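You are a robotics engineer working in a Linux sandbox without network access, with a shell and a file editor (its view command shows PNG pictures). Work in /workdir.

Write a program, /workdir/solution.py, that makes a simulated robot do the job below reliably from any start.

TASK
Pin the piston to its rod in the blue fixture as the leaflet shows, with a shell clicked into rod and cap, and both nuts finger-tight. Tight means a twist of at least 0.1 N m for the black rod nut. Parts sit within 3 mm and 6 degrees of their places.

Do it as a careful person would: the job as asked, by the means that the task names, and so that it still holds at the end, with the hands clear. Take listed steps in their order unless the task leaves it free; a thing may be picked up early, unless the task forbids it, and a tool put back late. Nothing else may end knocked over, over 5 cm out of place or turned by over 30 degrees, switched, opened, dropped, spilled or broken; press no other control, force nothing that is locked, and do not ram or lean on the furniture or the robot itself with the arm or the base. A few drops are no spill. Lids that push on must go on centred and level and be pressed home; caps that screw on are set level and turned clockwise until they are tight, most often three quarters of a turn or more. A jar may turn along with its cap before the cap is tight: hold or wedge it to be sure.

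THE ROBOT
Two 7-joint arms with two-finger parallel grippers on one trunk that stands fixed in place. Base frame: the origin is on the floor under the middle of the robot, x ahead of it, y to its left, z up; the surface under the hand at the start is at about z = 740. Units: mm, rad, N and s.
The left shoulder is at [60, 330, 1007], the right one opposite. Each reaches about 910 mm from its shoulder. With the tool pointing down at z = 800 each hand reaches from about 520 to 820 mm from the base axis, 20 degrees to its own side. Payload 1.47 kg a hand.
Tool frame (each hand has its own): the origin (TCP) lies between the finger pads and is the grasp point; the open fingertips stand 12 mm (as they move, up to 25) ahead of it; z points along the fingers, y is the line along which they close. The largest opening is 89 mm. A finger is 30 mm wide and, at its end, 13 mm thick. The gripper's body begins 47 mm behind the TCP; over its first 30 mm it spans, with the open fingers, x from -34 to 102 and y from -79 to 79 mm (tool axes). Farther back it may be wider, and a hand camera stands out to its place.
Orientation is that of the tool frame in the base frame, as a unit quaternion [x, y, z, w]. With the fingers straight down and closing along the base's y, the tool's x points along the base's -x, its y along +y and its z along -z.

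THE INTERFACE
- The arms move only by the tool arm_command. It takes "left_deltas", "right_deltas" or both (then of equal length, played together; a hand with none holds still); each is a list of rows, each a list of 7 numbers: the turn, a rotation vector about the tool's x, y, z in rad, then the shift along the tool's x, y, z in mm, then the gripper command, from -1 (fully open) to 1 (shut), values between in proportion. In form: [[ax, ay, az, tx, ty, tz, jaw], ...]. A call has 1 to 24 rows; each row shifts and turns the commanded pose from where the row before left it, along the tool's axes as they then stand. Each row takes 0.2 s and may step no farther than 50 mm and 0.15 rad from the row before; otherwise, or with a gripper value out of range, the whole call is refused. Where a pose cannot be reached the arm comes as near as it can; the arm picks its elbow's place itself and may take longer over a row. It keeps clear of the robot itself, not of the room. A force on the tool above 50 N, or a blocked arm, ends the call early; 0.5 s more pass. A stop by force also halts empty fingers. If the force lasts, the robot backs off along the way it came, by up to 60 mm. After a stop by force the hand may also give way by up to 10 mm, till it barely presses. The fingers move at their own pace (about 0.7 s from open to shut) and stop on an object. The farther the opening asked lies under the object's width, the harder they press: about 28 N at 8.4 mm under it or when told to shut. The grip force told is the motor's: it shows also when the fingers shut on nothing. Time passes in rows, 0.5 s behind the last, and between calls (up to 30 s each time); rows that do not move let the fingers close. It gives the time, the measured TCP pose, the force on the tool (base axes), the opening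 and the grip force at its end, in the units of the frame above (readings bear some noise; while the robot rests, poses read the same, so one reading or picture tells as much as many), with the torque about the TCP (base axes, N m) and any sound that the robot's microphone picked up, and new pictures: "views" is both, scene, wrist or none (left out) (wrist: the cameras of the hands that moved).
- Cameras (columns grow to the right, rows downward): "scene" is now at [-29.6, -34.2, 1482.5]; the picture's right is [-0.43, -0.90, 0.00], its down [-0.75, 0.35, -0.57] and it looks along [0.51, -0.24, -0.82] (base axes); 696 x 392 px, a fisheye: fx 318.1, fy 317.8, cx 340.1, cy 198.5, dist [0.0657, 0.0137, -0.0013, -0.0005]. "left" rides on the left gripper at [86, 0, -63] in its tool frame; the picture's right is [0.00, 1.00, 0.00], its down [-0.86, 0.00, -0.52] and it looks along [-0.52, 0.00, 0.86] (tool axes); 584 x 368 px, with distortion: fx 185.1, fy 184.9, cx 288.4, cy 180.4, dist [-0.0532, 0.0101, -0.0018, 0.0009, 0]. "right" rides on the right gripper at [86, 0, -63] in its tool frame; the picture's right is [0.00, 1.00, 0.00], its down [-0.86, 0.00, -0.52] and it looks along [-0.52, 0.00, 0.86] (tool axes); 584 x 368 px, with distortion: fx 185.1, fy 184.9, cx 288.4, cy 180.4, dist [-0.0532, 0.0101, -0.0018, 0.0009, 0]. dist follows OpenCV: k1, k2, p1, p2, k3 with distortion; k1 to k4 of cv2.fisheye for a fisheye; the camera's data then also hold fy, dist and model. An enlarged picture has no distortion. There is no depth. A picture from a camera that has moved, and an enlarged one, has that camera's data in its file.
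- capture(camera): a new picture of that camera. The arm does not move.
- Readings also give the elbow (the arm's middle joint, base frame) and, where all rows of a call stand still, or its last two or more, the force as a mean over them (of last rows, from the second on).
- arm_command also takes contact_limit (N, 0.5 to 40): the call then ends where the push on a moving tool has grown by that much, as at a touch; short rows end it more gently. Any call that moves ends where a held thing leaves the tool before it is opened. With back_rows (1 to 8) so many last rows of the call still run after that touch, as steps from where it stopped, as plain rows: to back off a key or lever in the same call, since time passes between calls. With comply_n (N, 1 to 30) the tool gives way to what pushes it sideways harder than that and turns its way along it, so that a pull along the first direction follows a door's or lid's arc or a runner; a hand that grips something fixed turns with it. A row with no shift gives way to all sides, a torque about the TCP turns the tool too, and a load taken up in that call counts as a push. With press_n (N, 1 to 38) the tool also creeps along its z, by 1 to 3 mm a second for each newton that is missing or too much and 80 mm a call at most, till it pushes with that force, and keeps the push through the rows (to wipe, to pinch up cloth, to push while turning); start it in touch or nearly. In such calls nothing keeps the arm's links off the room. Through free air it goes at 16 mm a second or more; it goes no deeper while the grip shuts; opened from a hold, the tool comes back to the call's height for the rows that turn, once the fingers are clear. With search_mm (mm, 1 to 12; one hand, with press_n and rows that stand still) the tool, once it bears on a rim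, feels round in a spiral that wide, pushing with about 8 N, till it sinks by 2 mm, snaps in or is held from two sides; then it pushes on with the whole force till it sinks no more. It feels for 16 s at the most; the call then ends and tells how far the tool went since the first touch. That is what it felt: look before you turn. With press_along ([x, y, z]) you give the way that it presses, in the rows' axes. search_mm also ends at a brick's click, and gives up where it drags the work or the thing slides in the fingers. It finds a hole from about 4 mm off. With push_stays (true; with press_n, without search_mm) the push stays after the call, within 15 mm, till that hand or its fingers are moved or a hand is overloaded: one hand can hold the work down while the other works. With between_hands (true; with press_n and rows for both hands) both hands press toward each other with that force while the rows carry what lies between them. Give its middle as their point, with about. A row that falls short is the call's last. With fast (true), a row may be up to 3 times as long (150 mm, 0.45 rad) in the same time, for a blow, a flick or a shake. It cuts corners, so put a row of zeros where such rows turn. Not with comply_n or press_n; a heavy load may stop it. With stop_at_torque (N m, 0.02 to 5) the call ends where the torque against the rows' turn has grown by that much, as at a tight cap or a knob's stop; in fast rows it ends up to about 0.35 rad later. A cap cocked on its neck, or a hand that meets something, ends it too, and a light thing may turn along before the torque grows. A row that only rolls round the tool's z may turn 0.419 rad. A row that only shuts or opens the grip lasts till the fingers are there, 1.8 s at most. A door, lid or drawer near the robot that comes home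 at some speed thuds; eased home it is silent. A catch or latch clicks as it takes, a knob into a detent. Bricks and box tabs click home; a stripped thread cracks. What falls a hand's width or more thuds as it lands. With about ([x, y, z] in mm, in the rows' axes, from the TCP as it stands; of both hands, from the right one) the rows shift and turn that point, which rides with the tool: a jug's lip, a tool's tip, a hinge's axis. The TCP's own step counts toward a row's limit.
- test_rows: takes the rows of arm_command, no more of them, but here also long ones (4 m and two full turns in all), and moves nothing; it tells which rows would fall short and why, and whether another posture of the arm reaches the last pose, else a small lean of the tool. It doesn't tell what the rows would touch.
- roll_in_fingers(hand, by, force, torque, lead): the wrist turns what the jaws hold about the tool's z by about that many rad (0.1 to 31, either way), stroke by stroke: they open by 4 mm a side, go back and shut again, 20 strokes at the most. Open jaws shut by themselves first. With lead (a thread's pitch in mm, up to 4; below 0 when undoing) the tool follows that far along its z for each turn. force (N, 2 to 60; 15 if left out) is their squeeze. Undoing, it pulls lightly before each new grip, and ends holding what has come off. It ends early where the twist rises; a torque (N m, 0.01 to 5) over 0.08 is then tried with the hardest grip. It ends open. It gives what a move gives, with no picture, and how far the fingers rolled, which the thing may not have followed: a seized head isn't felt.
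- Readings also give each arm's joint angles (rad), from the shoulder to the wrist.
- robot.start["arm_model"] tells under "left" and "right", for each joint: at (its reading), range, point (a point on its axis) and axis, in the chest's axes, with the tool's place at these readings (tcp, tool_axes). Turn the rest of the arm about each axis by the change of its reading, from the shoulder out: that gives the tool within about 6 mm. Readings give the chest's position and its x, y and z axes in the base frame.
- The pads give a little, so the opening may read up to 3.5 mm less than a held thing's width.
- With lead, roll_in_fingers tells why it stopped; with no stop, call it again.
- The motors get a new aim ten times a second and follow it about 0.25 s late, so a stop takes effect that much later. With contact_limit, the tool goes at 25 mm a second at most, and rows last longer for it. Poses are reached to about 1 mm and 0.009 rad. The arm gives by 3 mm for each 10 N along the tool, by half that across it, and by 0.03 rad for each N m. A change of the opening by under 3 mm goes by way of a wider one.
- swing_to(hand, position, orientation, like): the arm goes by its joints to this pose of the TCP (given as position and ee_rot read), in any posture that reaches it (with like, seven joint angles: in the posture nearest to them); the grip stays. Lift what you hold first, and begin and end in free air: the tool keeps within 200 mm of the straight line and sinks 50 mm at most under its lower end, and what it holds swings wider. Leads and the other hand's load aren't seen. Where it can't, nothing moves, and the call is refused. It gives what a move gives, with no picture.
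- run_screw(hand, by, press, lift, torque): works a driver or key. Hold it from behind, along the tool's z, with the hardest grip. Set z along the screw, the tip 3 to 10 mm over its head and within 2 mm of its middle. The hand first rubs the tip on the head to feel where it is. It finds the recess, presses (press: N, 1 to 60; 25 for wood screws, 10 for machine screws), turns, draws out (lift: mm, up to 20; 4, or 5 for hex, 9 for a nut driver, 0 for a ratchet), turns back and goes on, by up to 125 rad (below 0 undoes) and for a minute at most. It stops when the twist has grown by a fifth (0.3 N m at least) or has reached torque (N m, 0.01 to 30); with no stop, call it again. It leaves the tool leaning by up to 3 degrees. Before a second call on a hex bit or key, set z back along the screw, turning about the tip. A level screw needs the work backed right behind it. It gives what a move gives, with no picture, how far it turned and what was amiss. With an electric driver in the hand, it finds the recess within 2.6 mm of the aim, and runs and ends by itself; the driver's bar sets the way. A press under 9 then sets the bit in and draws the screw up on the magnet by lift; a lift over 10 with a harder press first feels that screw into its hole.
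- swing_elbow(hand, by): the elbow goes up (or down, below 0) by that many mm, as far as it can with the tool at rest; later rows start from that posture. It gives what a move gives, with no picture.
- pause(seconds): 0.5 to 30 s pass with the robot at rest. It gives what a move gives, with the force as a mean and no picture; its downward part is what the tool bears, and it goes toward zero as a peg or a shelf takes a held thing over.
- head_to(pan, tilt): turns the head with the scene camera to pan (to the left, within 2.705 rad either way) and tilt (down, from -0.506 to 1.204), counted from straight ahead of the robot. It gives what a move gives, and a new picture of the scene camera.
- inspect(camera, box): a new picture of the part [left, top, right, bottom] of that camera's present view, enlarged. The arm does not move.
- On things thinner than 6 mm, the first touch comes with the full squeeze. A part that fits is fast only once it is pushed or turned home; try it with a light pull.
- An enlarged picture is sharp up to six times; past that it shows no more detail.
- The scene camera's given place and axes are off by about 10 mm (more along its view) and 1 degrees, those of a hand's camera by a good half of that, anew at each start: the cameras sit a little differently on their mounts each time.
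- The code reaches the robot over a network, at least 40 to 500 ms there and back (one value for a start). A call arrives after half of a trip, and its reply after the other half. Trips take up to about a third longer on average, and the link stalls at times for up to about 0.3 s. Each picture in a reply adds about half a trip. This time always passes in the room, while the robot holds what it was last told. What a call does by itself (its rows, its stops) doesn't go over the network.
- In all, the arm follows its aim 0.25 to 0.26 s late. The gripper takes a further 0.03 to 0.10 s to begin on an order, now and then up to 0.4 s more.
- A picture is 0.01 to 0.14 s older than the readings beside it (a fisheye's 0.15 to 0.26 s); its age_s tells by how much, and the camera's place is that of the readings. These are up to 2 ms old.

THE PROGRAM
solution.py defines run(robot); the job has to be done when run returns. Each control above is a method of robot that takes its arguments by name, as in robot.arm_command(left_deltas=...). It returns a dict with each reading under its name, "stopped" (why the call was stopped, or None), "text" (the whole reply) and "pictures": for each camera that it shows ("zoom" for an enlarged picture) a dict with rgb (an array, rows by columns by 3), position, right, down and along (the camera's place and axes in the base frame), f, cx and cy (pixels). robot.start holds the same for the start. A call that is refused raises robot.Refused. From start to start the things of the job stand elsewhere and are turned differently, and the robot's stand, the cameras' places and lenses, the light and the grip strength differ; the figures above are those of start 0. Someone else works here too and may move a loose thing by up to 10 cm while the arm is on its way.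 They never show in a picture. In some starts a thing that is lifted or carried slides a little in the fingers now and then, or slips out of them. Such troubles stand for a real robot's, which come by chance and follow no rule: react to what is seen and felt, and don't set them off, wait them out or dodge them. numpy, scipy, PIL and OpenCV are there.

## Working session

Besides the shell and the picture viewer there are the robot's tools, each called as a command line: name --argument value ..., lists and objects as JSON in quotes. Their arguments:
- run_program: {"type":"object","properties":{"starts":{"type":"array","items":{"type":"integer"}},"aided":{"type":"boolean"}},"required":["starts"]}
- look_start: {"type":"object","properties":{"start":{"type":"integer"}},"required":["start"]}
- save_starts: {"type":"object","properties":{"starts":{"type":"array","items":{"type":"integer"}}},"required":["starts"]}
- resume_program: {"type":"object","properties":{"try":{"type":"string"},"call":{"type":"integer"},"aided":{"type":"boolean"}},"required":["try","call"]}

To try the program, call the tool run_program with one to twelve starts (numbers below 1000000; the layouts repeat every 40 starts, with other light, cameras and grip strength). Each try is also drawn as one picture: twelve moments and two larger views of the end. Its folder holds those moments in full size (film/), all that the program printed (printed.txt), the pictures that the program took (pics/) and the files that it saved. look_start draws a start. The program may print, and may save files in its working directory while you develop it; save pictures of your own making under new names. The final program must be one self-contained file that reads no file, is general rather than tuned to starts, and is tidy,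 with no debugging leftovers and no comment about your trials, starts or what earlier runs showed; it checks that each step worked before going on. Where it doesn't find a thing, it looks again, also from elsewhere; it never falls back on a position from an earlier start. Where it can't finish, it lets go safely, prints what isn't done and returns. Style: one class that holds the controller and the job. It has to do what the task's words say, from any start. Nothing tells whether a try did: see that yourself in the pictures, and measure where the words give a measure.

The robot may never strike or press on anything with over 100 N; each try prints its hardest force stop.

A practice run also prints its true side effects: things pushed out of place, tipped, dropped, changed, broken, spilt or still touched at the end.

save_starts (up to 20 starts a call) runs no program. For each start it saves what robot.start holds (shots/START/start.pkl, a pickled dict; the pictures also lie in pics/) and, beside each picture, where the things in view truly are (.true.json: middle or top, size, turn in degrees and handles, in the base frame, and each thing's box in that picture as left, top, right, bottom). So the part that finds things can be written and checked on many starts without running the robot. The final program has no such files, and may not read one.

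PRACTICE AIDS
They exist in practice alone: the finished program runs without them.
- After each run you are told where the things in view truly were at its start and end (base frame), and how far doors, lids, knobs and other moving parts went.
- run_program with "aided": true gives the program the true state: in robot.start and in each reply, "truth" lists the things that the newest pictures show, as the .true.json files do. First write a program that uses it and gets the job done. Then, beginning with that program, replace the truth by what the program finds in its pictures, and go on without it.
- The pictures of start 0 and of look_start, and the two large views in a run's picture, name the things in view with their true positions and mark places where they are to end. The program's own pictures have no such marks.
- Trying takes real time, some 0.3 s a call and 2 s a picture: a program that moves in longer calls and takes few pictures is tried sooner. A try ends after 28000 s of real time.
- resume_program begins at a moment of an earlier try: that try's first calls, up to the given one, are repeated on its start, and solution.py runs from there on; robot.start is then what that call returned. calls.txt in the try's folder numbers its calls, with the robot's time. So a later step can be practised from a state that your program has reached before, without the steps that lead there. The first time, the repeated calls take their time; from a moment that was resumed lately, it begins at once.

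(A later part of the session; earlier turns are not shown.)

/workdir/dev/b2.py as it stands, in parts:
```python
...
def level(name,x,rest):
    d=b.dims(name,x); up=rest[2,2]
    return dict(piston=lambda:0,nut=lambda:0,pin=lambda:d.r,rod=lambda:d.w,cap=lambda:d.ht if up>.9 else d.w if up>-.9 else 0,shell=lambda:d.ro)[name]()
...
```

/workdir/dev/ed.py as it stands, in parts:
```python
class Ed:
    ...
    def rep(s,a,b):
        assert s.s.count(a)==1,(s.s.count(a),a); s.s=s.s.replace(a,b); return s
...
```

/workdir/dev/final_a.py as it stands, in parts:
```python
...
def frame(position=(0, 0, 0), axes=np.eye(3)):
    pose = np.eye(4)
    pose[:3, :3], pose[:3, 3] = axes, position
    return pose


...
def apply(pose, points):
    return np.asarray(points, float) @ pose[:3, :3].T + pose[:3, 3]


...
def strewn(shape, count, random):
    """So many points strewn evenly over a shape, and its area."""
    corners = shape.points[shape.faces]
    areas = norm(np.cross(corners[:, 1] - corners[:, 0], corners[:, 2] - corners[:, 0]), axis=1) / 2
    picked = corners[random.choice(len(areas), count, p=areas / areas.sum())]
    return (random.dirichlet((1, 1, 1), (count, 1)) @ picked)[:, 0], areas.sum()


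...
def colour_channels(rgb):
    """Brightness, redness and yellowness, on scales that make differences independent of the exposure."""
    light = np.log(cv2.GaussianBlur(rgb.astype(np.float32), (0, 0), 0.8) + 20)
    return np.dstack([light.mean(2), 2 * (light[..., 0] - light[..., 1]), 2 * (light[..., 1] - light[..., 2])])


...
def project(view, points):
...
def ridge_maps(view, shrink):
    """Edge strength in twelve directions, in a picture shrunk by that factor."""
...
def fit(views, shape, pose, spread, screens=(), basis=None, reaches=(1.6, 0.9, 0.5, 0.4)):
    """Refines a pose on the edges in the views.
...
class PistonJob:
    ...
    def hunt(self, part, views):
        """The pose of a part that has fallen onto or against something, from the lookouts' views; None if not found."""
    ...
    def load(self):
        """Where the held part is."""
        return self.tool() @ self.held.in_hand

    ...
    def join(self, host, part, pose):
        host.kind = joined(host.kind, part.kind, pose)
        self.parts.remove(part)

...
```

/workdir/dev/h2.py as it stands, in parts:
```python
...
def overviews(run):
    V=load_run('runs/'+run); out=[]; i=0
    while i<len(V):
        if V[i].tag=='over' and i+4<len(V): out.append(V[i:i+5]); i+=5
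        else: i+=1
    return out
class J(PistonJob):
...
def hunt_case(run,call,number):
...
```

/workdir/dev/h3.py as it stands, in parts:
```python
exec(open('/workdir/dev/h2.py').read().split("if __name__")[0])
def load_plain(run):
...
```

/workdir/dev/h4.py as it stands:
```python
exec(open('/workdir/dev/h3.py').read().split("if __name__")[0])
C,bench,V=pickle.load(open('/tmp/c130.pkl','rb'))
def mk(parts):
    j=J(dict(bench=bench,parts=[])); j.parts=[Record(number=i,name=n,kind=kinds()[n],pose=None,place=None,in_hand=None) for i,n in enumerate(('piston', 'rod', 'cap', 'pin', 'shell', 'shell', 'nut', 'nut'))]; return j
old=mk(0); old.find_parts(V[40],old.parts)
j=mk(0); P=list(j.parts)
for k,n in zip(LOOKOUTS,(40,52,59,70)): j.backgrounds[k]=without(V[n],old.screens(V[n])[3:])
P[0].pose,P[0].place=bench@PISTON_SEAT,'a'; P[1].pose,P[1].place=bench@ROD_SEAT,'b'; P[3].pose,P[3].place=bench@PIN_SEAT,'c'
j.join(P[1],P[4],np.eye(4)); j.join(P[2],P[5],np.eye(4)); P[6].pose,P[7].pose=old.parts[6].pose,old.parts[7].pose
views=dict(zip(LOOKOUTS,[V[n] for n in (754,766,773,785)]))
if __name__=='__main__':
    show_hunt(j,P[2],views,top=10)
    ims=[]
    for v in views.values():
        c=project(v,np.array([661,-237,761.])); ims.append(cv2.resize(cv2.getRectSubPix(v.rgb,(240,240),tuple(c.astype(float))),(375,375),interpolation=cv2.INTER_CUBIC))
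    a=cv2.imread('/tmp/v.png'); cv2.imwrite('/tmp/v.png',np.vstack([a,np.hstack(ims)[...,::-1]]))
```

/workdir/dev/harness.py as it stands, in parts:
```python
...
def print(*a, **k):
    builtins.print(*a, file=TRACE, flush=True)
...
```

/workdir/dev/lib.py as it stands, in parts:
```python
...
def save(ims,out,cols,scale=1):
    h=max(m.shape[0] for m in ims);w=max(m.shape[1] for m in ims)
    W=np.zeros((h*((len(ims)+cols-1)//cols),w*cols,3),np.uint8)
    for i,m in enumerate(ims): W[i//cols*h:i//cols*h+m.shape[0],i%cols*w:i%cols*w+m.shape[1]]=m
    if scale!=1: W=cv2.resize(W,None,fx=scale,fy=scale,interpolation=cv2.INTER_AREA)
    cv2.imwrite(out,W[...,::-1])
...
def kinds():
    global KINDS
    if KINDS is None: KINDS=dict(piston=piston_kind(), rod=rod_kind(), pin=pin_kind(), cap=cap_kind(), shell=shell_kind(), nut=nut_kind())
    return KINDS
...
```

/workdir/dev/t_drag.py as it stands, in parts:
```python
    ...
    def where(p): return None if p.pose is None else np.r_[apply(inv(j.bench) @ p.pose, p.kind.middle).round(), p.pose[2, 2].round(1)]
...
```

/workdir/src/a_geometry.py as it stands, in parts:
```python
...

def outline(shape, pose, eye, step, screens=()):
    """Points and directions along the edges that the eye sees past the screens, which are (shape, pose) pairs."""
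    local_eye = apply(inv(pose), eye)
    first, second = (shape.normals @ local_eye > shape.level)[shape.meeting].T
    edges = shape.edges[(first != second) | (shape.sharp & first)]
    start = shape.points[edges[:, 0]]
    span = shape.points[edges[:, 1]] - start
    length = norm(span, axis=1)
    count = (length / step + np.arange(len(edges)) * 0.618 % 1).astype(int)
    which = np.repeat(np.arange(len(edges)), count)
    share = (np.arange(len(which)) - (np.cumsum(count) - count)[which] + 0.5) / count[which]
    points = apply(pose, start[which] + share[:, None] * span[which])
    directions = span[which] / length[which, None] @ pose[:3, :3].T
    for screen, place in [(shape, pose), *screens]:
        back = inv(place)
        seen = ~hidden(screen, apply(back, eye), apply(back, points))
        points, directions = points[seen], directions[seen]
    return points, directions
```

View /tmp/v.png

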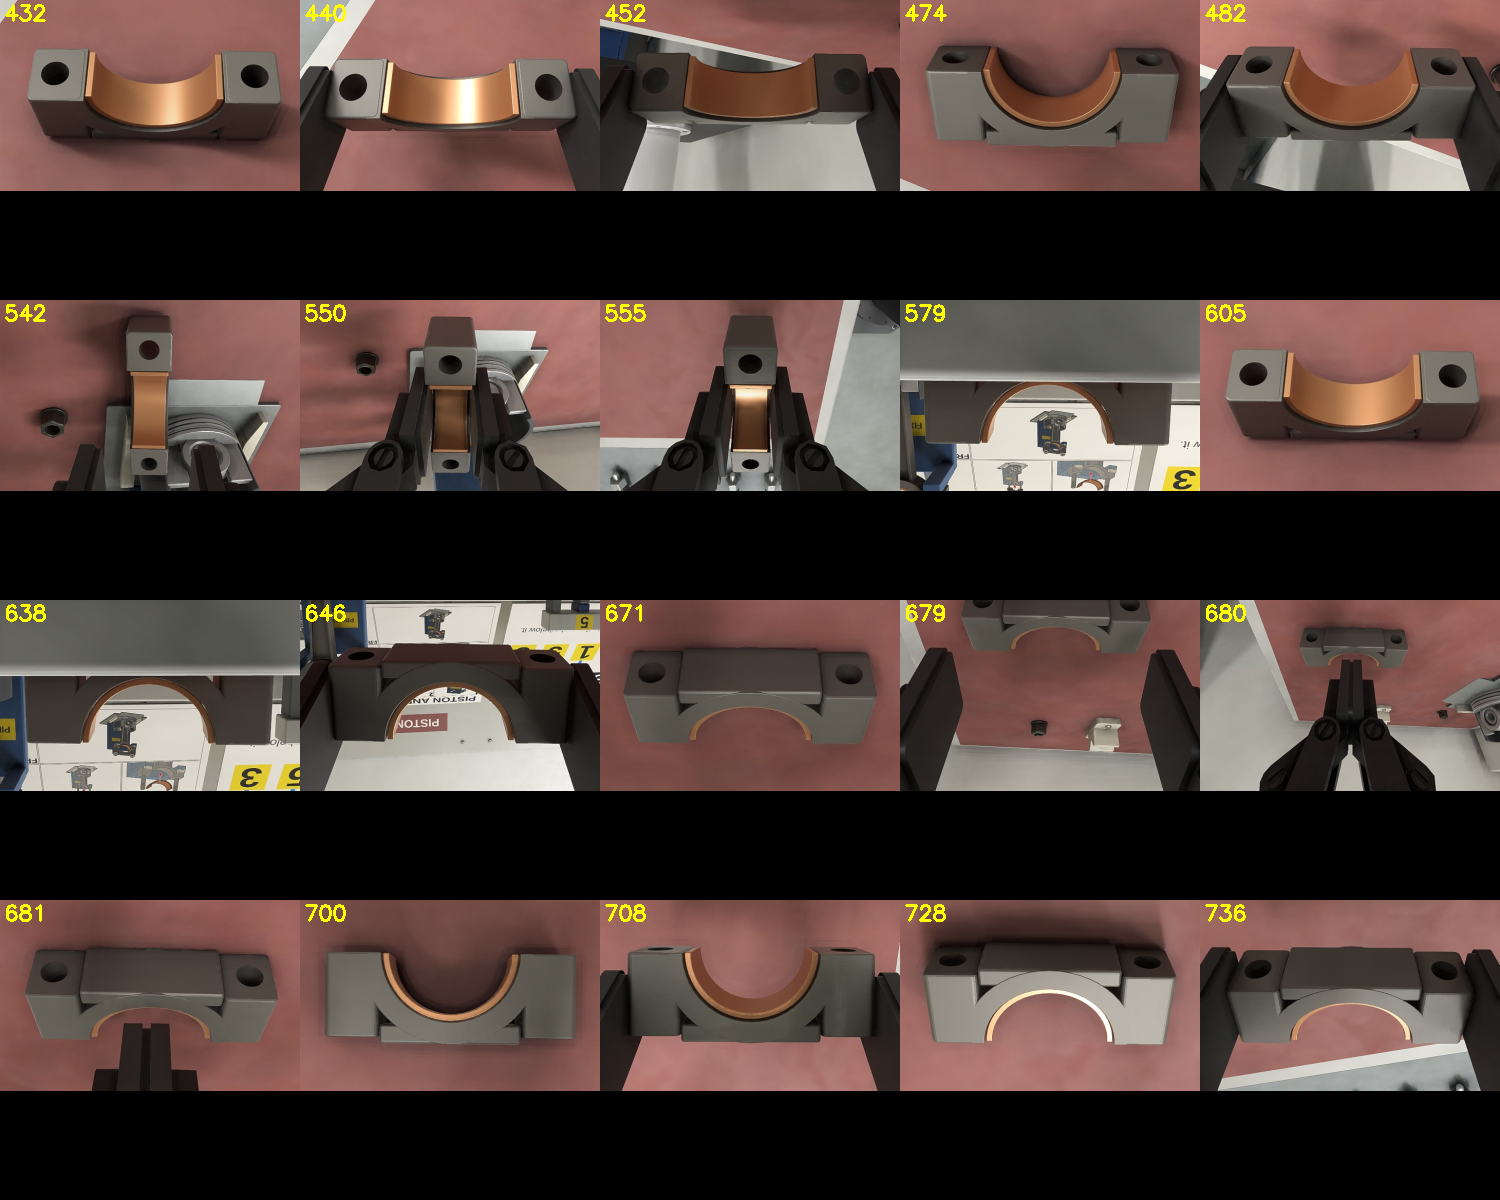

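```bash
cd /workdir && sed -i "1s/.*/exec(open('\/workdir\/dev\/h3.py').read().split('\\\\nif __name__')[0])/" dev/h4.py && head -1 dev/h4.py && OMP_NUM_THREADS=1 python3 dev/h4.py
```

```text
exec(open('/workdir/dev/h3.py').read().split('\nif __name__')[0])
cap 37.3s None
     [-35.  30.  18.] [ 0.48 -0.45  0.75] cover 0.63 share 0.32 n2249 [1. 1.]
     [-37.  30.  28.] [ 0.31 -0.51  0.81] cover 0.61 share 0.29 n2338 [2. 7.]
     [-37.  29.  28.] [ 0.31 -0.55  0.78] cover 0.61 share 0.27 n2355 [2. 5.]
     [-38.  33.  15.] [-0.53  0.29  0.8 ] cover 0.63 share 0.35 n2249 [4. 6.]
     [-35.  32.  16.] [ 0.3  -0.58  0.75] cover 0.63 share 0.31 n2223 [ 2. 14.]
     [-36.  30.  24.] [ 0.39 -0.47  0.8 ] cover 0.62 share 0.32 n2254 [ 3. 10.]
     [-38.  34.  20.] [-0.59  0.32  0.74] cover 0.62 share 0.35 n2198 [1. 3.]
     [-37.  31.  23.] [ 0.36 -0.57  0.74] cover 0.61 share 0.29 n2306 [3. 9.]
     [-35.  29.  24.] [ 0.58 -0.39 -0.71] cover 0.59 share 0.26 n1879 [3. 7.]
     [-35.  28.  23.] [ 0.41 -0.5   0.76] cover 0.62 share 0.27 n2342 [4. 6.]
```

View /tmp/v.png

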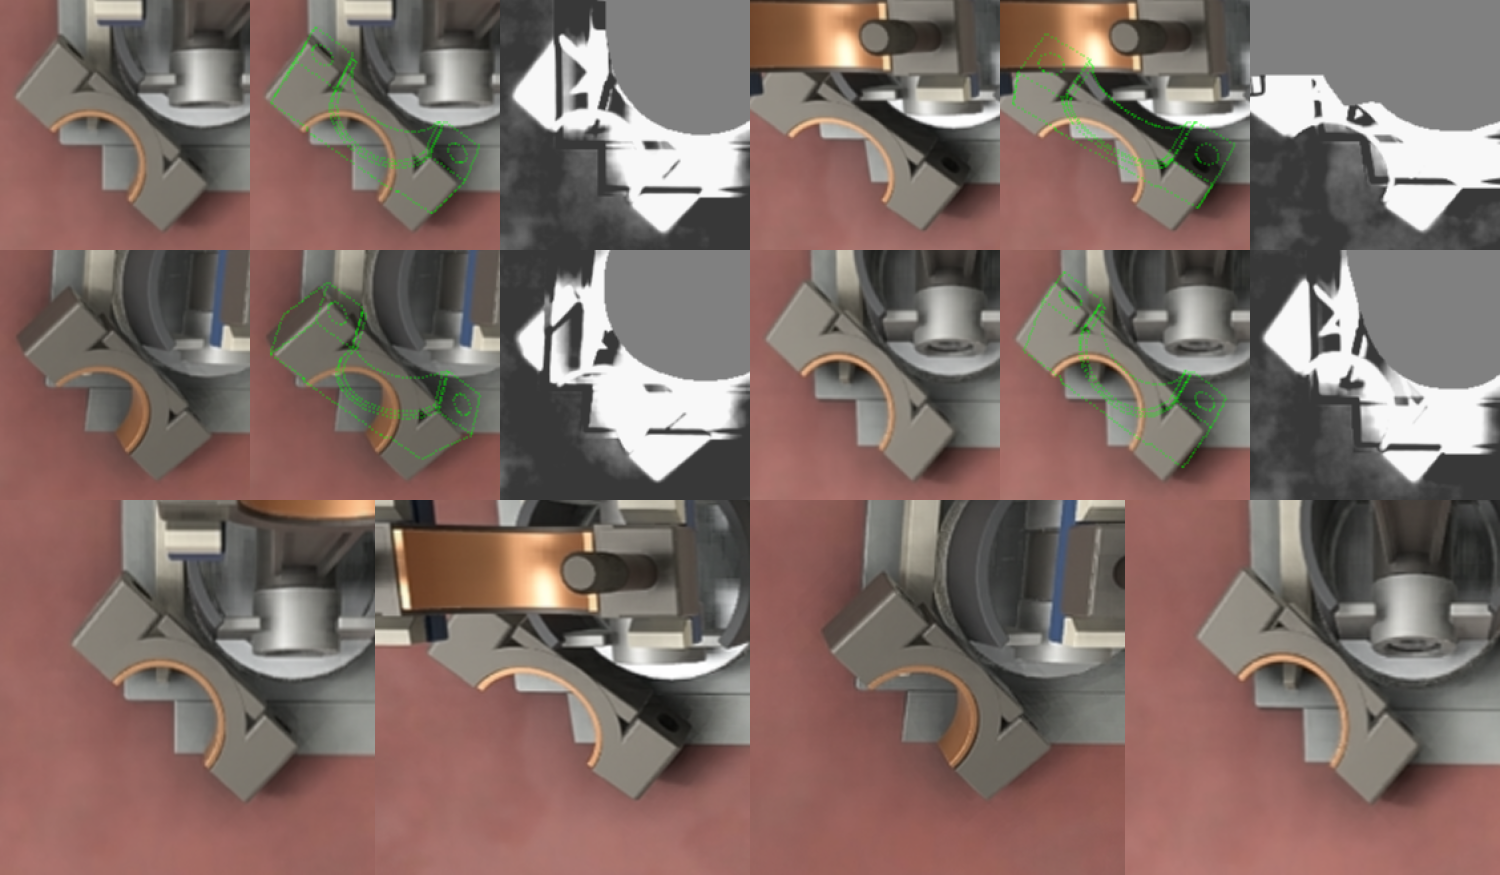

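```bash
cd /workdir && mkdir -p dev/hc && cat > dev/hc_make.py <<'E'
exec(open('/workdir/dev/h2.py').read().split('\nif __name__')[0])
def slim(v): return {k:x for k,x in vars(v).items() if k not in ('ridges','log')} | dict(channels=None)
def dump(name,j,part,views,truth,joins):
    pickle.dump(dict(bench=j.bench,joins=joins,parts=[(p.number,p.pose,p.place) for p in j.parts],number=part.number,truth=truth,
        views={k:slim(v) for k,v in views.items()},back={k:slim(v) for k,v in j.backgrounds.items()},backrgb={k:v.channels.astype(np.float16) for k,v in j.backgrounds.items()}),open(f'/workdir/dev/hc/{name}.pkl','wb'))
if sys.argv[1]=='130':
    exec(open('/workdir/dev/h4.py').read().split('\nif __name__')[0])
    dump('040_130_754_2',j,P[2],views,[([-39,35,22],50,0)],[(1,4,np.eye(4)),(2,5,np.eye(4))])
else:
  for f in sys.argv[1:]:
    run=f.split('/')[1]; call,number=map(int,f.split('/')[2][5:-4].split('_'))
    try:
        j,part,views,truth=hunt_case(run,call,number); H=pickle.load(open(f,'rb'))
        dump(f"{run.replace('start','')}_{call}_{number}",j,part,views,truth,H['joins'])
        print(run,call,part.name,truth,'found',None if H['found'] is None else apply(inv(j.bench)@H['found'],part.kind.middle).round(),flush=True)
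    except Exception as e: print(f,'ERR',repr(e)[:80])
E
ls runs/*/hunt_*.pkl | wc -l; ls runs/*/hunt_*.pkl | sort -t_ -k1,2 -k4,4 -k3,3n | awk -F'[/_.]' '{k=$2$3$6; if(c[k]++<2) print}' > /tmp/hl; wc -l /tmp/hl; export OMP_NUM_THREADS=1; python3 dev/hc_make.py 130; timeout 550 python3 dev/hc_make.py $(cat /tmp/hl) | cut -c1-170; du -sh dev/hc
```

```text
62
41 /tmp/hl
runs/029_start14/hunt_263_1.pkl ERR AssertionError((0, 127))
runs/029_start14/hunt_306_1.pkl ERR AssertionError((0, 127))
runs/029_start17/hunt_516_5.pkl ERR AssertionError((0, 271))
runs/029_start17/hunt_552_5.pkl ERR AssertionError((0, 271))
runs/029_start3/hunt_290_0.pkl ERR AssertionError((0, 187))
runs/029_start3/hunt_352_0.pkl ERR AssertionError((0, 187))
runs/029_start3/hunt_254_1.pkl ERR AssertionError((0, 187))
runs/029_start3/hunt_290_1.pkl ERR AssertionError((0, 187))
runs/029_start3/hunt_465_3.pkl ERR AssertionError((0, 187))
runs/029_start33/hunt_549_7.pkl ERR FileNotFoundError(2, 'No such file or directory')
runs/029_start33/hunt_579_7.pkl ERR FileNotFoundError(2, 'No such file or directory')
030_start0 134 piston [([-93.0, -2.0, 37.0], 157.0, 90)] found [-93.  -0.  35.]
030_start2 122 piston [([-134.0, 74.0, 34.0], -127.0, 99)] found None
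030_start2 150 piston [([-134.0, 74.0, 34.0], -127.0, 99)] found None
030_start4 455 cap [([-77.0, 224.0, 15.0], -169.0, 0)] found None
030_start4 485 cap [([-77.0, 224.0, 15.0], -169.0, 0)] found None
033_start10 394 piston [([-8.0, -1.0, 30.0], 116.0, 0)] found None
033_start10 431 piston [([-8.0, -1.0, 30.0], 116.0, 0)] found [-9. -1. 28.]
033_start10 320 rod [([-69.0, -54.0, 36.0], -56.0, 111)] found [-70. -53.  35.]
033_start16 515 rod [([-125.0, -2.0, 25.0], -53.0, 83)] found [-127.   -2.   23.]
033_start17 212 rod [([-24.0, 77.0, 32.0], -136.0, 79)] found [-23.  78.  31.]
033_start33 167 rod [([-34.0, 74.0, 32.0], -123.0, 79)] found [-34.  73.  30.]
034_start1 241 nut [([-65.0, 91.0, 7.0], 40.0, 0), ([-217.0, -158.0, 6.0], -74.0, 0)] found None
034_start14 298 shell [([-211.0, 169.0, 11.0], -80.0, 0), ([-136.0, -5.0, 11.0], -94.0, 0)] found [  5. -16.  14.]
034_start14 328 shell [([-211.0, 169.0, 11.0], -80.0, 0), ([-136.0, -5.0, 11.0], -94.0, 0)] found [  6. -18.  23.]
034_start22 190 rod [([-30.0, -6.0, 58.0], -100.0, 58)] found [-30.  -6.  56.]
034_start27 233 rod [([-36.0, 20.0, 51.0], -91.0, 63)] found [-36.  21.  49.]
034_start27 297 rod [([-39.0, 25.0, 51.0], -92.0, 63)] found [-39.  25.  50.]
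034_start27 889 nut [([-209.0, -109.0, 6.0], -74.0, 0), ([-220.0, 101.0, 8.0], 57.0, 96)] found None
034_start27 948 nut [([-170.0, -5.0, 6.0], -90.0, 0), ([-220.0, 101.0, 8.0], 57.0, 96)] found [-219.  100.   11.]
035_start15 605 nut [([-259.0, 108.0, 9.0], 122.0, 93), ([-59.0, -165.0, 6.0], 8.0, 0)] found [-258.  108.    7.]
035_start15 641 nut [([-259.0, 108.0, 9.0], 122.0, 93), ([-59.0, -165.0, 6.0], 8.0, 0)] found [-257.  107.    9.]
035_start23 207 rod [([-91.0, -40.0, 22.0], -3.0, 85)] found [-92. -40.  21.]
035_start28 206 rod [([-37.0, 61.0, 33.0], -126.0, 77)] found [-36.  62.  32.]
035_start28 644 pin [([-101.0, -12.0, 29.0], -124.0, 180)] found [-99. -11.  28.]
035_start30 164 piston [([-116.0, 113.0, 37.0], -11.0, 90)] found [-116.  114.   35.]
035_start30 231 piston [([-114.0, -10.0, 33.0], -175.0, 105)] found [-114.   -9.   32.]
035_start34 160 piston [([-115.0, -3.0, 33.0], -110.0, 105)] found [-115.   -4.   32.]
035_start8 214 rod [([-168.0, 87.0, 25.0], -114.0, 83)] found [-169.   87.   24.]
038_start101 274 nut [([-70.0, -118.0, 6.0], -91.0, 0), ([-42.0, -69.0, 6.0], -132.0, 0)] found [-43. -67.   5.]
038_start110 222 shell [([71.0, -64.0, 12.0], 155.0, 79), ([-241.0, -17.0, 11.0], -120.0, 0)] found [ 72. -65.  10.]
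1.8G	dev/hc
```

```bash
cd /workdir && rm dev/hc/030_2_150* dev/hc/030_4_485* dev/hc/034_14_328* dev/hc/035_15_641* && cat > dev/hc_run.py <<'E'
exec(open('/workdir/dev/h2.py').read().split('\nif __name__')[0])
if os.environ.get('X'): exec(open(os.environ['X']).read())
def case(name,seed=0):
    D=pickle.load(open(f'/workdir/dev/hc/{name}.pkl','rb'))
    j=J(dict(bench=D['bench'],parts=[])); j.random=np.random.default_rng(seed)
    j.parts=[Record(number=i,name=n,kind=kinds()[n],pose=None,place=None,in_hand=None) for i,n in enumerate(('piston', 'rod', 'cap', 'pin', 'shell', 'shell', 'nut', 'nut'))]; P=list(j.parts)
    for h,p,T in D['joins']: j.join(P[h],P[p],T)
    for n,T,pl in D['parts']: P[n].pose,P[n].place=T,pl
    views={k:Record(**{**v,'channels':colour_channels(v['rgb']),'ridges':{}}) for k,v in D['views'].items()}
    j.backgrounds={k:Record(**{**v,'channels':D['backrgb'][k].astype(np.float32),'ridges':{}}) for k,v in D['back'].items()}
    return j,P[D['number']],views,D['truth']
def one(a):
    name,seed=a; j,part,views,truth=case(name,seed); t0=time.process_time(); T=j.hunt(part,views); dt=time.process_time()-t0
    if T is None: return f'{name:18s} {part.name:6s} {dt:3.0f}s NONE'
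    p=apply(inv(j.bench)@T,part.kind.middle); e=min(norm(p-t[0]) for t in truth)
    r=fit(list(views.values()),part.kind.shape,T,(1,1,1,1,1,1),j.screens,reaches=(1,))
    return f'{name:18s} {part.name:6s} {dt:3.0f}s {"ok " if e<5 else "BAD"} err {e:.1f} share {r.share:.2f} z {T[2,:3]}'
if __name__=='__main__':
    import multiprocessing as mp
    names=sorted(os.path.basename(f)[:-4] for f in glob.glob('/workdir/dev/hc/*.pkl'))
    names=[n for n in names if len(sys.argv)<3 or any(n.startswith(a) for a in sys.argv[2:])]
    with mp.get_context('fork').Pool(2) as pool:
        for line in pool.imap(one,[(n,int(s)) for n in names for s in sys.argv[1].split(',')]): print(line,flush=True)
E
OMP_NUM_THREADS=1 timeout 570 python3 dev/hc_run.py 0 | tee /tmp/base.txt
```

```text
030_0_134_0        piston   8s ok  err 2.4 share 0.84 z [-0.01 -1.   -0.  ]
030_2_122_0        piston   9s ok  err 1.7 share 0.84 z [-0.96 -0.21 -0.16]
030_4_455_2        cap     29s NONE
033_10_320_1       rod      8s ok  err 1.6 share 0.88 z [-0.93  0.   -0.36]
033_10_394_0       piston  35s NONE
033_10_431_0       piston  32s NONE
033_16_515_1       rod     11s ok  err 2.3 share 0.92 z [0.88 0.45 0.12]
033_17_212_1       rod     12s ok  err 2.0 share 0.86 z [0.61 0.77 0.2 ]
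033_33_167_1       rod     11s ok  err 2.3 share 0.86 z [0.61 0.76 0.2 ]
034_14_298_4       shell   24s NONE
034_1_241_7        nut     26s NONE
034_22_190_1       rod     26s ok  err 2.4 share 0.76 z [ 0.67 -0.51  0.54]
034_27_233_1       rod     28s ok  err 1.8 share 0.79 z [ 0.7  -0.56  0.45]
034_27_297_1       rod     30s ok  err 0.9 share 0.85 z [ 0.74 -0.49  0.46]
034_27_889_6       nut     35s ok  err 0.6 share 0.75 z [-0.16 -0.99 -0.06]
034_27_948_6       nut     29s ok  err 1.0 share 0.73 z [-0.19 -0.98 -0.06]
035_15_605_6       nut     25s ok  err 2.6 share 0.53 z [ 0.   -0.54  0.84]
035_23_207_1       rod      9s ok  err 1.2 share 0.81 z [-0.93 -0.36  0.1 ]
035_28_206_1       rod      9s ok  err 1.6 share 0.91 z [0.47 0.86 0.22]
035_28_644_3       pin     28s ok  err 2.1 share 0.74 z [1. 0. 0.]
035_30_164_0       piston  16s ok  err 2.0 share 0.87 z [ 0.13 -0.99  0.  ]
035_30_231_0       piston  10s ok  err 1.2 share 0.84 z [-0.96  0.11 -0.25]
035_34_160_0       piston   9s ok  err 1.4 share 0.85 z [-0.96 -0.1  -0.25]
035_8_214_1        rod      8s ok  err 1.3 share 0.94 z [ 0.88 -0.47  0.12]
038_101_274_6      nut     31s NONE
038_110_222_4      shell   25s NONE
040_130_754_2      cap     32s NONE
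```

```bash
cd /workdir && cat > dev/x1.py <<'E'
EW=float(os.environ.get('EW',1)); PEN=float(os.environ.get('PEN',0.3)); MW=float(os.environ.get('MW',1))
def strewn_edges(shape, count, random):
    start, end = shape.points[shape.edges].swapaxes(0, 1)
    length = norm(end - start, axis=1)
    odds = np.where(shape.sharp, 1, 0.4)
    which = random.choice(len(length), count, p=length * odds / (length @ odds))
    span = (end - start)[which]
    return Record(points=start[which] + random.random((count, 1)) * span, directions=span / (length * odds)[which, None],
                  normals=shape.normals[shape.meeting[which]], level=shape.level[shape.meeting[which]], sharp=shape.sharp[which])

def edge_marks(view, mark, shrink, blur):
    near = np.ones((2 * blur + 1,) * 2)
    small = mark[::shrink, ::shrink].astype(np.float32)
    fresh, known = cv2.dilate(small, np.ones((3, 3))) > 0.3, small != 0
    return np.array([(cv2.blur(cv2.dilate(ridge * fresh, near), near.shape) - PEN) * known for ridge in ridge_maps(view, shrink)])

def traced(view, maps, shrink, edges, poses):
    seen = inv(view.camera) @ poses
    eyes = -(seen[:, None, :3, 3] @ seen[:, :3, :3])[:, 0]
    first, second = np.moveaxis(np.tensordot(eyes, edges.normals, (1, 2)) > edges.level, -1, 0)
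    which, edge = np.nonzero((first != second) | (edges.sharp & first))
    points, along = (np.tensordot(seen[:, :3, :3], v, (2, 1))[which, :, edge] for v in (edges.points, edges.directions))
    points += seen[which, :3, 3]
    flat = points[:, :2] / points[:, 2:]
    dx, dy = (along[:, :2] - flat * along[:, 2:]).T
    column, row = ((flat * view.f + view.centre) / shrink).round().astype(int).T
    cells = np.ravel_multi_index(((np.arctan2(dx, -dy) * 12 / np.pi).round().astype(int), row, column), maps.shape, mode=('wrap', 'clip', 'clip'))
    return np.bincount(which, maps.ravel()[cells] * np.hypot(dx, dy), len(poses)) / len(edges.points)

def tumble(views, marks, kind, bench, random):
    skin, area = strewn(kind.shape, 500, random)
    edges = strewn_edges(kind.shape, 300, random)
    scales = [view.f / (view.camera[Z, 3] - bench[Z, 3]) for view in views]
    shrinks = [np.sqrt(area / 500) * s for s in scales]
    fine = [max(1, round(kind.size / 60 * s)) for s in scales]
    lines = {b: [edge_marks(v, m, s, b) for v, m, s in zip(views, marks, fine)] for b in (2, 1)}
    marks = [np.pad(cv2.resize(mark.astype(np.float32), None, None, 1 / shrink, 1 / shrink, cv2.INTER_AREA), 1)
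             for mark, shrink in zip(marks, shrinks)]

    def covered(points, maps):
        total = count = 0
        for view, mark, shrink in zip(views, maps, shrinks):
            pixels = (project(view, points) / shrink + 1).astype(int)
            cells = np.sort(np.ravel_multi_index((pixels[..., 1], pixels[..., 0]), mark.shape, mode='clip'))
            fresh = np.diff(cells, prepend=-1) != 0
            total, count = total + (mark.ravel()[cells] * fresh).sum(-1), count + fresh.sum(-1)
        return total, count

    spots = apply(bench, random.uniform((-295, -227, 0), (170, 320, 180), (300000, 1, 3)))
    merit = covered(spots, [np.sqrt(cv2.GaussianBlur(mark.clip(0), (0, 0), 3)) for mark in marks])[0]
    for _ in range(6):
        places, turns = spots[[merit.argmax()] * 100, 0], Rotation.from_quat(random.normal(size=(100, 4))).as_matrix()
        merit[norm(spots[:, 0] - places[0], axis=1) < 15 + 0.25 * kind.size] = 0
        for keep, spread in zip(np.geomspace(100, 5, 26).round().astype(int), np.geomspace(0.6, 0.04, 26)):
            size = len(places), 600 // len(places), 6
            steps = random.normal(0, spread, size) * (random.random(size) < 0.6)
            steps[:, 0] = 0
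            places = places[:, None] + 0.2 * kind.size * steps[..., :3]
            turns = turns[:, None] @ Rotation.from_rotvec(steps[..., 3:].reshape(-1, 3)).as_matrix().reshape(
                len(turns), -1, 3, 3)
            total, count = covered((skin - kind.middle) @ turns.swapaxes(2, 3) + places[:, :, None], marks)
            poses = np.tile(np.eye(4), (total.size, 1, 1))
            poses[:, :3, :3] = turns.reshape(-1, 3, 3); poses[:, :3, 3] = places.reshape(-1, 3) - poses[:, :3, :3] @ kind.middle
            line = sum(traced(v, m, s, edges, poses) for v, m, s in zip(views, lines[2 if spread > 0.12 else 1], fine)).reshape(total.shape)
            value = MW * total / 500 + EW * line
            chains = np.argsort(-value.max(1))[:keep]
            best = chains, value.argmax(1)[chains]
            places, turns = places[best], turns[best]
        if os.environ.get('V'): print('   ',apply(inv(bench),places[0]).round(),(total/500)[best],line[best])
        for place, axes, cover in zip(places, turns, (total / count)[best]):
            yield frame(place, axes) @ frame(-kind.middle), cover
E
export OMP_NUM_THREADS=1 X=dev/x1.py; V=1 EW=1 timeout 570 python3 dev/hc_run.py 0 040 038_110 | cut -c1-150
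```

```text
038_110_222_4      shell   47s NONE
040_130_754_2      cap     15s ok  err 2.3 share 0.83 z [ 0.97  0.19 -0.14]
    [-40.  34.  19.] [0.63 0.63 0.63 0.63 0.62] [0.72 0.72 0.72 0.72 0.72]
    [ 51. -49.  82.] [1.16 1.18 1.18 1.13 1.17] [-0.1  -0.16 -0.16 -0.12 -0.16]
    [ 51. -49.  81.] [1.14 1.16 1.14 1.15 1.15] [-0.09 -0.14 -0.13 -0.14 -0.14]
    [ 35. -56.  94.] [1.07 1.14 1.09 1.07 1.07] [-0.09 -0.17 -0.16 -0.13 -0.18]
    [ 53. -54.  70.] [1.14 1.09 1.06 1.11 0.97] [-0.16 -0.14 -0.14 -0.23 -0.14]
    [ 10. -47.   0.] [0.75 0.74 0.73 0.73 0.7 ] [-0.07 -0.06 -0.06 -0.07 -0.05]
    [ 48. -48.  -2.] [0.7  0.7  0.78 0.75 0.71] [ 0.02  0.01 -0.08 -0.05 -0.01]
```

```bash
cd /workdir && export OMP_NUM_THREADS=1 X=dev/x1.py; EW=1 timeout 570 python3 dev/hc_run.py 0 | cut -c1-100
```

```text
030_0_134_0        piston  13s ok  err 2.4 share 0.84 z [-0.01 -1.   -0.  ]
030_2_122_0        piston  12s ok  err 1.7 share 0.84 z [-0.96 -0.21 -0.16]
030_4_455_2        cap     51s NONE
033_10_320_1       rod     12s ok  err 1.6 share 0.88 z [-0.93  0.   -0.36]
033_10_394_0       piston  14s ok  err 1.6 share 0.79 z [-0.  0.  1.]
033_10_431_0       piston  14s ok  err 1.7 share 0.83 z [ 0. -0.  1.]
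033_16_515_1       rod     12s ok  err 2.3 share 0.92 z [0.88 0.45 0.12]
033_17_212_1       rod     13s ok  err 2.1 share 0.86 z [-0.61 -0.77  0.2 ]
033_33_167_1       rod     12s ok  err 2.3 share 0.87 z [-0.61 -0.76  0.2 ]
034_14_298_4       shell   54s NONE
034_1_241_7        nut     68s NONE
034_22_190_1       rod     14s ok  err 2.3 share 0.76 z [ 0.67 -0.51  0.54]
034_27_233_1       rod     19s ok  err 1.8 share 0.79 z [ 0.7  -0.56  0.45]
034_27_297_1       rod     12s ok  err 0.9 share 0.84 z [ 0.74 -0.49  0.46]
034_27_889_6       nut     62s ok  err 0.7 share 0.73 z [ 0.77 -0.64 -0.06]
034_27_948_6       nut     53s ok  err 1.0 share 0.73 z [ 0.19  0.98 -0.06]
035_15_605_6       nut     18s ok  err 1.4 share 0.76 z [-0.99 -0.14  0.01]
035_23_207_1       rod     12s ok  err 1.2 share 0.81 z [0.93 0.36 0.1 ]
035_28_206_1       rod     12s ok  err 1.6 share 0.91 z [0.47 0.86 0.22]
035_28_644_3       pin     38s ok  err 2.1 share 0.73 z [1. 0. 0.]
035_30_164_0       piston  11s ok  err 2.0 share 0.87 z [-0.13  0.99  0.  ]
035_30_231_0       piston  13s ok  err 1.2 share 0.85 z [ 0.96 -0.1  -0.25]
035_34_160_0       piston  12s ok  err 1.4 share 0.85 z [ 0.96  0.1  -0.25]
035_8_214_1        rod     10s ok  err 1.3 share 0.94 z [ 0.88 -0.47  0.12]
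038_101_274_6      nut     71s NONE
038_110_222_4      shell   50s NONE
040_130_754_2      cap     17s ok  err 2.3 share 0.83 z [ 0.97  0.19 -0.14]
```

```bash
cd /workdir && cat > dev/hc_show.py <<'E'
exec(open('/workdir/dev/hc_run.py').read().split('\nif __name__')[0])
ims=[]
for a in sys.argv[1:]:
    name,k=a.split(':'); j,part,views,truth=case(name); M=[]
    def tumble(views,marks,*a):
        M.extend(marks); return []
    j.hunt(part,views); p=apply(j.bench,truth[int(k)][0])
    for v,m in list(zip(views.values(),M))[:4]:
        c=project(v,p).astype(float); h=int(max(70,part.kind.size*1.3))
        for im in (v.rgb,np.repeat((m*120+128).astype(np.uint8)[...,None],3,2)): ims.append(cv2.resize(cv2.getRectSubPix(im,(2*h,2*h),tuple(c)),(180,180),interpolation=cv2.INTER_AREA))
    while len(ims)%8: ims.append(ims[0]*0)
save(ims,'/tmp/v.png',8)
E
OMP_NUM_THREADS=1 python3 dev/hc_show.py 030_4_455_2:0 033_10_394_0:0 034_1_241_7:0 038_101_274_6:1 038_110_222_4:0
```

```text
(no output)
```

View /tmp/v.png

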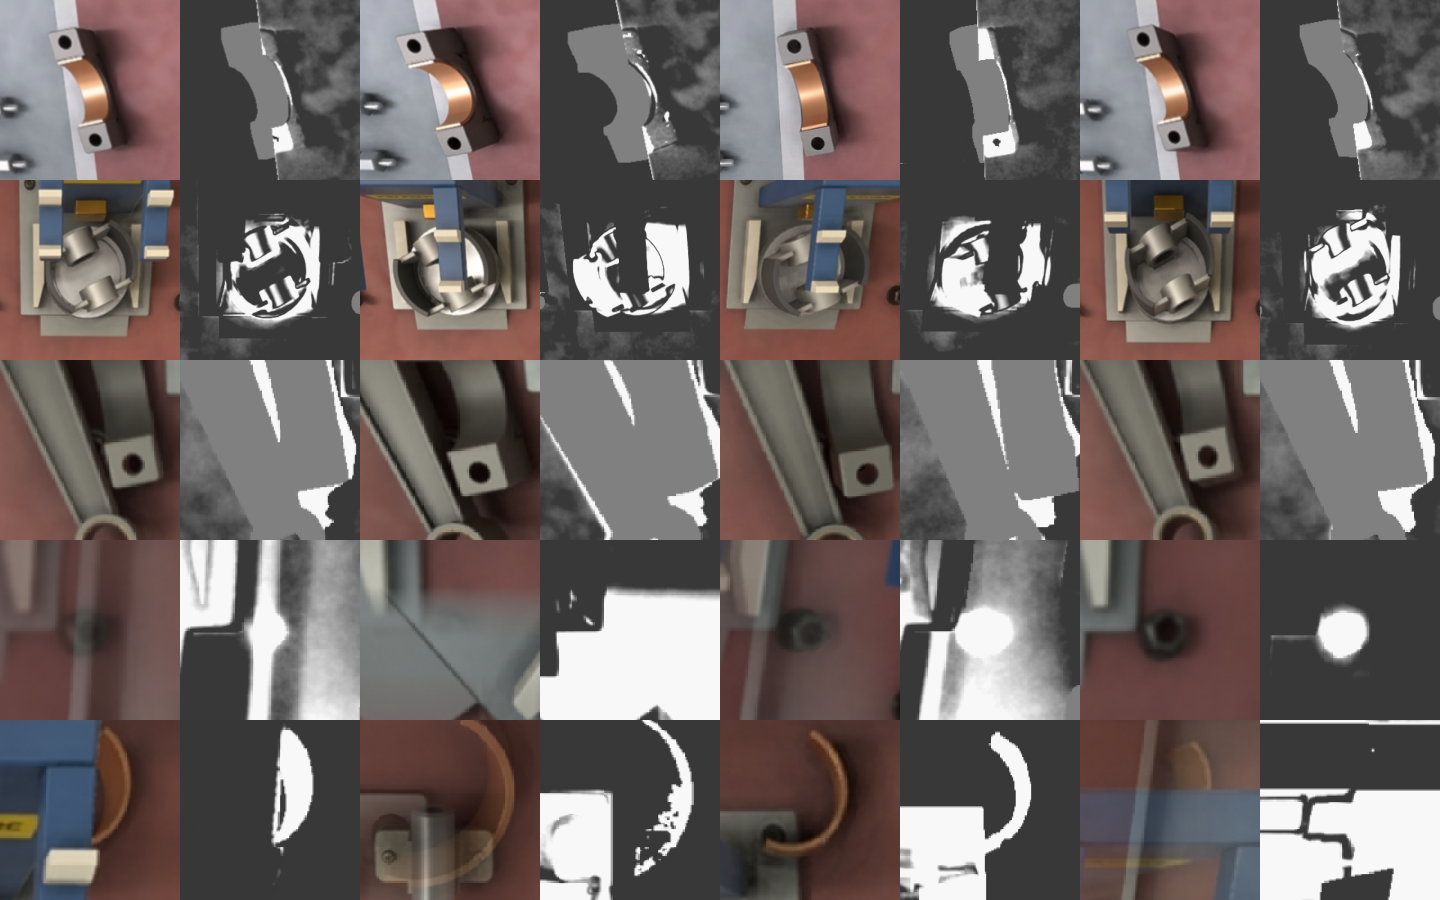

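```bash
cd /workdir && python3 - <<'E'
exec(open('/workdir/dev/ed.py').read())
with Ed('a_geometry.py') as e:
    e.rep('''def outline(shape, pose, eye, step, screens=()):''','''def strewn_edges(shape, count, random):
    """So many points strewn along a shape's edges, each with its share of their run and the faces that meet there."""
    start, end = shape.points[shape.edges].swapaxes(0, 1)
    odds = norm(end - start, axis=1) * np.where(shape.sharp, 1, 0.4)
    which = random.choice(len(odds), count, p=odds / odds.sum())
    span, faces = (end - start)[which], shape.meeting[which]
    return Record(points=start[which] + random.random((count, 1)) * span, runs=span / odds[which, None] / count,
                  normals=shape.normals[faces], level=shape.level[faces], sharp=shape.sharp[which])


def outline(shape, pose, eye, step, screens=()):''')
s=open('src/c_vision.py').read()
s=s[:s.index('def tumble(')]+'''def evidence(view, mark, grains, level):
    """What is marked in a view: as an area at a coarse grain, and as edges, widened more and less, at a fine one."""
    scale, mark = view.f / (view.camera[Z, 3] - level), mark.astype(np.float32)
    coarse, fine = grains[0] * scale, max(2, round(grains[1] * scale))
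    small = mark[::fine, ::fine]
    ridges = ridge_maps(view, fine) * (cv2.dilate(small, np.ones((3, 3))) > 0.3)
    lines = [np.array([(cv2.blur(cv2.dilate(ridge, np.ones(box)), box) - 0.3) * (small != 0) for ridge in ridges],
                      np.float16) for box in ((5, 5), (3, 3))]
    area = np.pad(cv2.resize(mark, None, None, 1 / coarse, 1 / coarse, cv2.INTER_AREA), 1)
    return Record(view=view, coarse=coarse, fine=fine, area=area, lines=lines)


def covered(sheet, area, points):
    """For each set of points, the sum of the marks under them and the number of cells that they cover."""
    column, row = np.moveaxis(project(sheet.view, points) / sheet.coarse + 1, -1, 0).astype(int)
    cells = np.sort(np.ravel_multi_index((row, column), area.shape, mode='clip'))
    fresh = np.diff(cells, prepend=-1) != 0
    return np.array([(area.ravel()[cells] * fresh).sum(-1), fresh.sum(-1)])


def traced(sheet, lines, edges, poses):
    """For each pose of a shape, how well those of its strewn edges that face the camera run along the lines."""
    seen = inv(sheet.view.camera) @ poses
    first, second = np.moveaxis(np.tensordot(inv(seen)[:, :3, 3], edges.normals, (1, 2)) > edges.level, -1, 0)
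    which, edge = np.nonzero((first != second) | (edges.sharp & first))
    points, runs = (np.tensordot(seen[:, :3, :3], own, (2, 1))[which, :, edge] for own in (edges.points, edges.runs))
    points += seen[which, :3, 3]
    flat = points[:, :2] / points[:, 2:]
    right, down = (runs[:, :2] - flat * runs[:, 2:]).T
    column, row = (flat * sheet.view.f + sheet.view.centre).T / sheet.fine
    index = np.round([np.arctan2(right, -down) * 12 / np.pi, row, column]).astype(int)
    cells = np.ravel_multi_index(index, lines.shape, mode=('wrap', 'clip', 'clip'))
    return np.bincount(which, lines.ravel()[cells] * np.hypot(right, down), len(poses))


def tumble(views, marks, kind, bench, random):
    """Poses, turned any way, in which a part best matches what is marked in the views, each with its mean mark."""
    (skin, area), edges = strewn(kind.shape, 500, random), strewn_edges(kind.shape, 300, random)
    grains = np.sqrt(area / len(skin)), kind.size / 60
    sheets = [evidence(view, mark, grains, bench[Z, 3]) for view, mark in zip(views, marks)]
    spots = apply(bench, random.uniform((-295, -227, 0), (170, 320, 180), (300000, 3)))
    promise = sum(covered(sheet, np.sqrt(cv2.GaussianBlur(sheet.area.clip(0), (0, 0), 3)), spots[:, None])[0]
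                  for sheet in sheets)
    for _ in range(6):
        spot = spots[promise.argmax()]
        promise[norm(spots - spot, axis=1) < 15 + 0.25 * kind.size] = 0
        chains = np.array([frame(spot, axes) for axes in Rotation.from_quat(random.normal(size=(100, 4))).as_matrix()])
        for keep, spread in zip(np.geomspace(100, 5, 26).round().astype(int), np.geomspace(0.6, 0.04, 26)):
            brood = 600 // len(chains)
            trials = np.repeat(chains, brood, axis=0)
            steps = random.normal(0, spread, (len(trials), 6)) * (random.random((len(trials), 6)) < 0.6)
            steps[::brood] = 0
            trials[:, :3, 3] += 0.2 * kind.size * steps[:, :3]
            trials[:, :3, :3] = trials[:, :3, :3] @ Rotation.from_rotvec(steps[:, 3:]).as_matrix()
            poses = trials @ frame(-kind.middle)
            points = skin @ poses[:, :3, :3].swapaxes(1, 2) + poses[:, None, :3, 3]
            total, count = sum(covered(sheet, sheet.area, points) for sheet in sheets)
            merit = total / len(skin) + sum(traced(sheet, sheet.lines[int(spread < 0.12)], edges, poses)
                                            for sheet in sheets)
            best = merit.reshape(-1, brood).argmax(1) + np.arange(0, len(trials), brood)
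            best = best[np.argsort(-merit[best])[:keep]]
            chains = trials[best]
        yield from zip(poses[best], (total / count)[best])
'''
open('src/c_vision.py','w').write(s)
s=open('dev/h2.py').read()
s=s.replace("if V[i].tag=='over' and i+4<len(V):","if V[i].tag=='over' and i+4<len(V) and norm(V[i].camera[:3,3]-V[i+4].camera[:3,3])<1:")
open('dev/h2.py','w').write(s)
E
export OMP_NUM_THREADS=1; python3 dev/hc_make.py runs/038_start101/hunt_274_6.pkl runs/038_start110/hunt_222_4.pkl runs/034_start14/hunt_298_4.pkl| cut -c1-100;  python3 -c "
import pickle;D=pickle.load(open('dev/hc/040_130_754_2.pkl','rb'));print([(v['rgb'].shape,v['f']) for v in D['views'].values()])"; awk 'length>120' src/*.py; /usr/bin/time -f %MkB timeout 560 python3 dev/hc_run.py 1 | cut -c1-100
```

```text
038_start101 274 nut [([-70.0, -118.0, 6.0], -91.0, 0), ([-42.0, -69.0, 6.0], -132.0, 0)] found [-43
038_start110 222 shell [([71.0, -64.0, 12.0], 155.0, 79), ([-241.0, -17.0, 11.0], -120.0, 0)] found 
034_start14 298 shell [([-211.0, 169.0, 11.0], -80.0, 0), ([-129.0, -9.0, 11.0], -66.0, 0)] found [ 
[((960, 1239, 3), 726.3), ((1135, 1258, 3), 778.0), ((1159, 1249, 3), 797.9), ((804, 1225, 3), 668.2)]bash: /usr/bin/time: No such file or directory
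```

```bash
cd /workdir && export OMP_NUM_THREADS=1; timeout 570 python3 dev/hc_run.py 1 | cut -c1-100
```

```text
030_0_134_0        piston  13s ok  err 2.4 share 0.84 z [-0.01 -1.   -0.  ]
030_2_122_0        piston  17s ok  err 1.7 share 0.84 z [-0.96 -0.21 -0.16]
030_4_455_2        cap     61s NONE
033_10_320_1       rod     11s ok  err 1.6 share 0.88 z [ 0.93 -0.   -0.36]
033_10_394_0       piston  13s ok  err 1.5 share 0.79 z [-0.  0.  1.]
033_10_431_0       piston  14s ok  err 1.7 share 0.83 z [-0.  0.  1.]
033_16_515_1       rod     13s ok  err 2.2 share 0.92 z [-0.88 -0.45  0.12]
033_17_212_1       rod     13s ok  err 2.1 share 0.87 z [0.61 0.77 0.2 ]
033_33_167_1       rod     13s ok  err 2.3 share 0.86 z [0.61 0.76 0.2 ]
034_14_298_4       shell   48s BAD err 142.7 share 0.61 z [0.11 0.39 0.91]
034_1_241_7        nut     55s NONE
034_22_190_1       rod     19s ok  err 2.3 share 0.76 z [ 0.67 -0.51  0.54]
034_27_233_1       rod     12s ok  err 1.8 share 0.79 z [ 0.7  -0.56  0.45]
034_27_297_1       rod     12s ok  err 0.9 share 0.84 z [ 0.74 -0.49  0.46]
034_27_889_6       nut     48s ok  err 1.6 share 0.54 z [-0.1  -0.14  0.99]
034_27_948_6       nut     49s ok  err 1.2 share 0.73 z [-0.77  0.63 -0.06]
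035_15_605_6       nut     59s BAD err 5.6 share 0.58 z [-0.48 -0.01 -0.88]
035_23_207_1       rod     14s ok  err 1.2 share 0.81 z [0.93 0.36 0.1 ]
035_28_206_1       rod     14s ok  err 1.6 share 0.90 z [0.47 0.86 0.22]
035_28_644_3       pin     56s ok  err 2.1 share 0.73 z [-1.    0.    0.01]
035_30_164_0       piston  25s ok  err 2.0 share 0.87 z [ 0.13 -0.99  0.  ]
035_30_231_0       piston  17s ok  err 1.2 share 0.84 z [-0.96  0.11 -0.25]
035_34_160_0       piston  18s ok  err 1.4 share 0.85 z [-0.96 -0.1  -0.25]
035_8_214_1        rod     15s ok  err 1.3 share 0.94 z [ 0.88 -0.47  0.12]
038_101_274_6      nut     72s ok  err 2.0 share 0.69 z [ 0.04 -0.03  1.  ]
038_110_222_4      shell   15s ok  err 2.4 share 0.92 z [-0.98  0.1   0.18]
040_130_754_2      cap     16s ok  err 2.5 share 0.83 z [-0.97 -0.19 -0.13]
```

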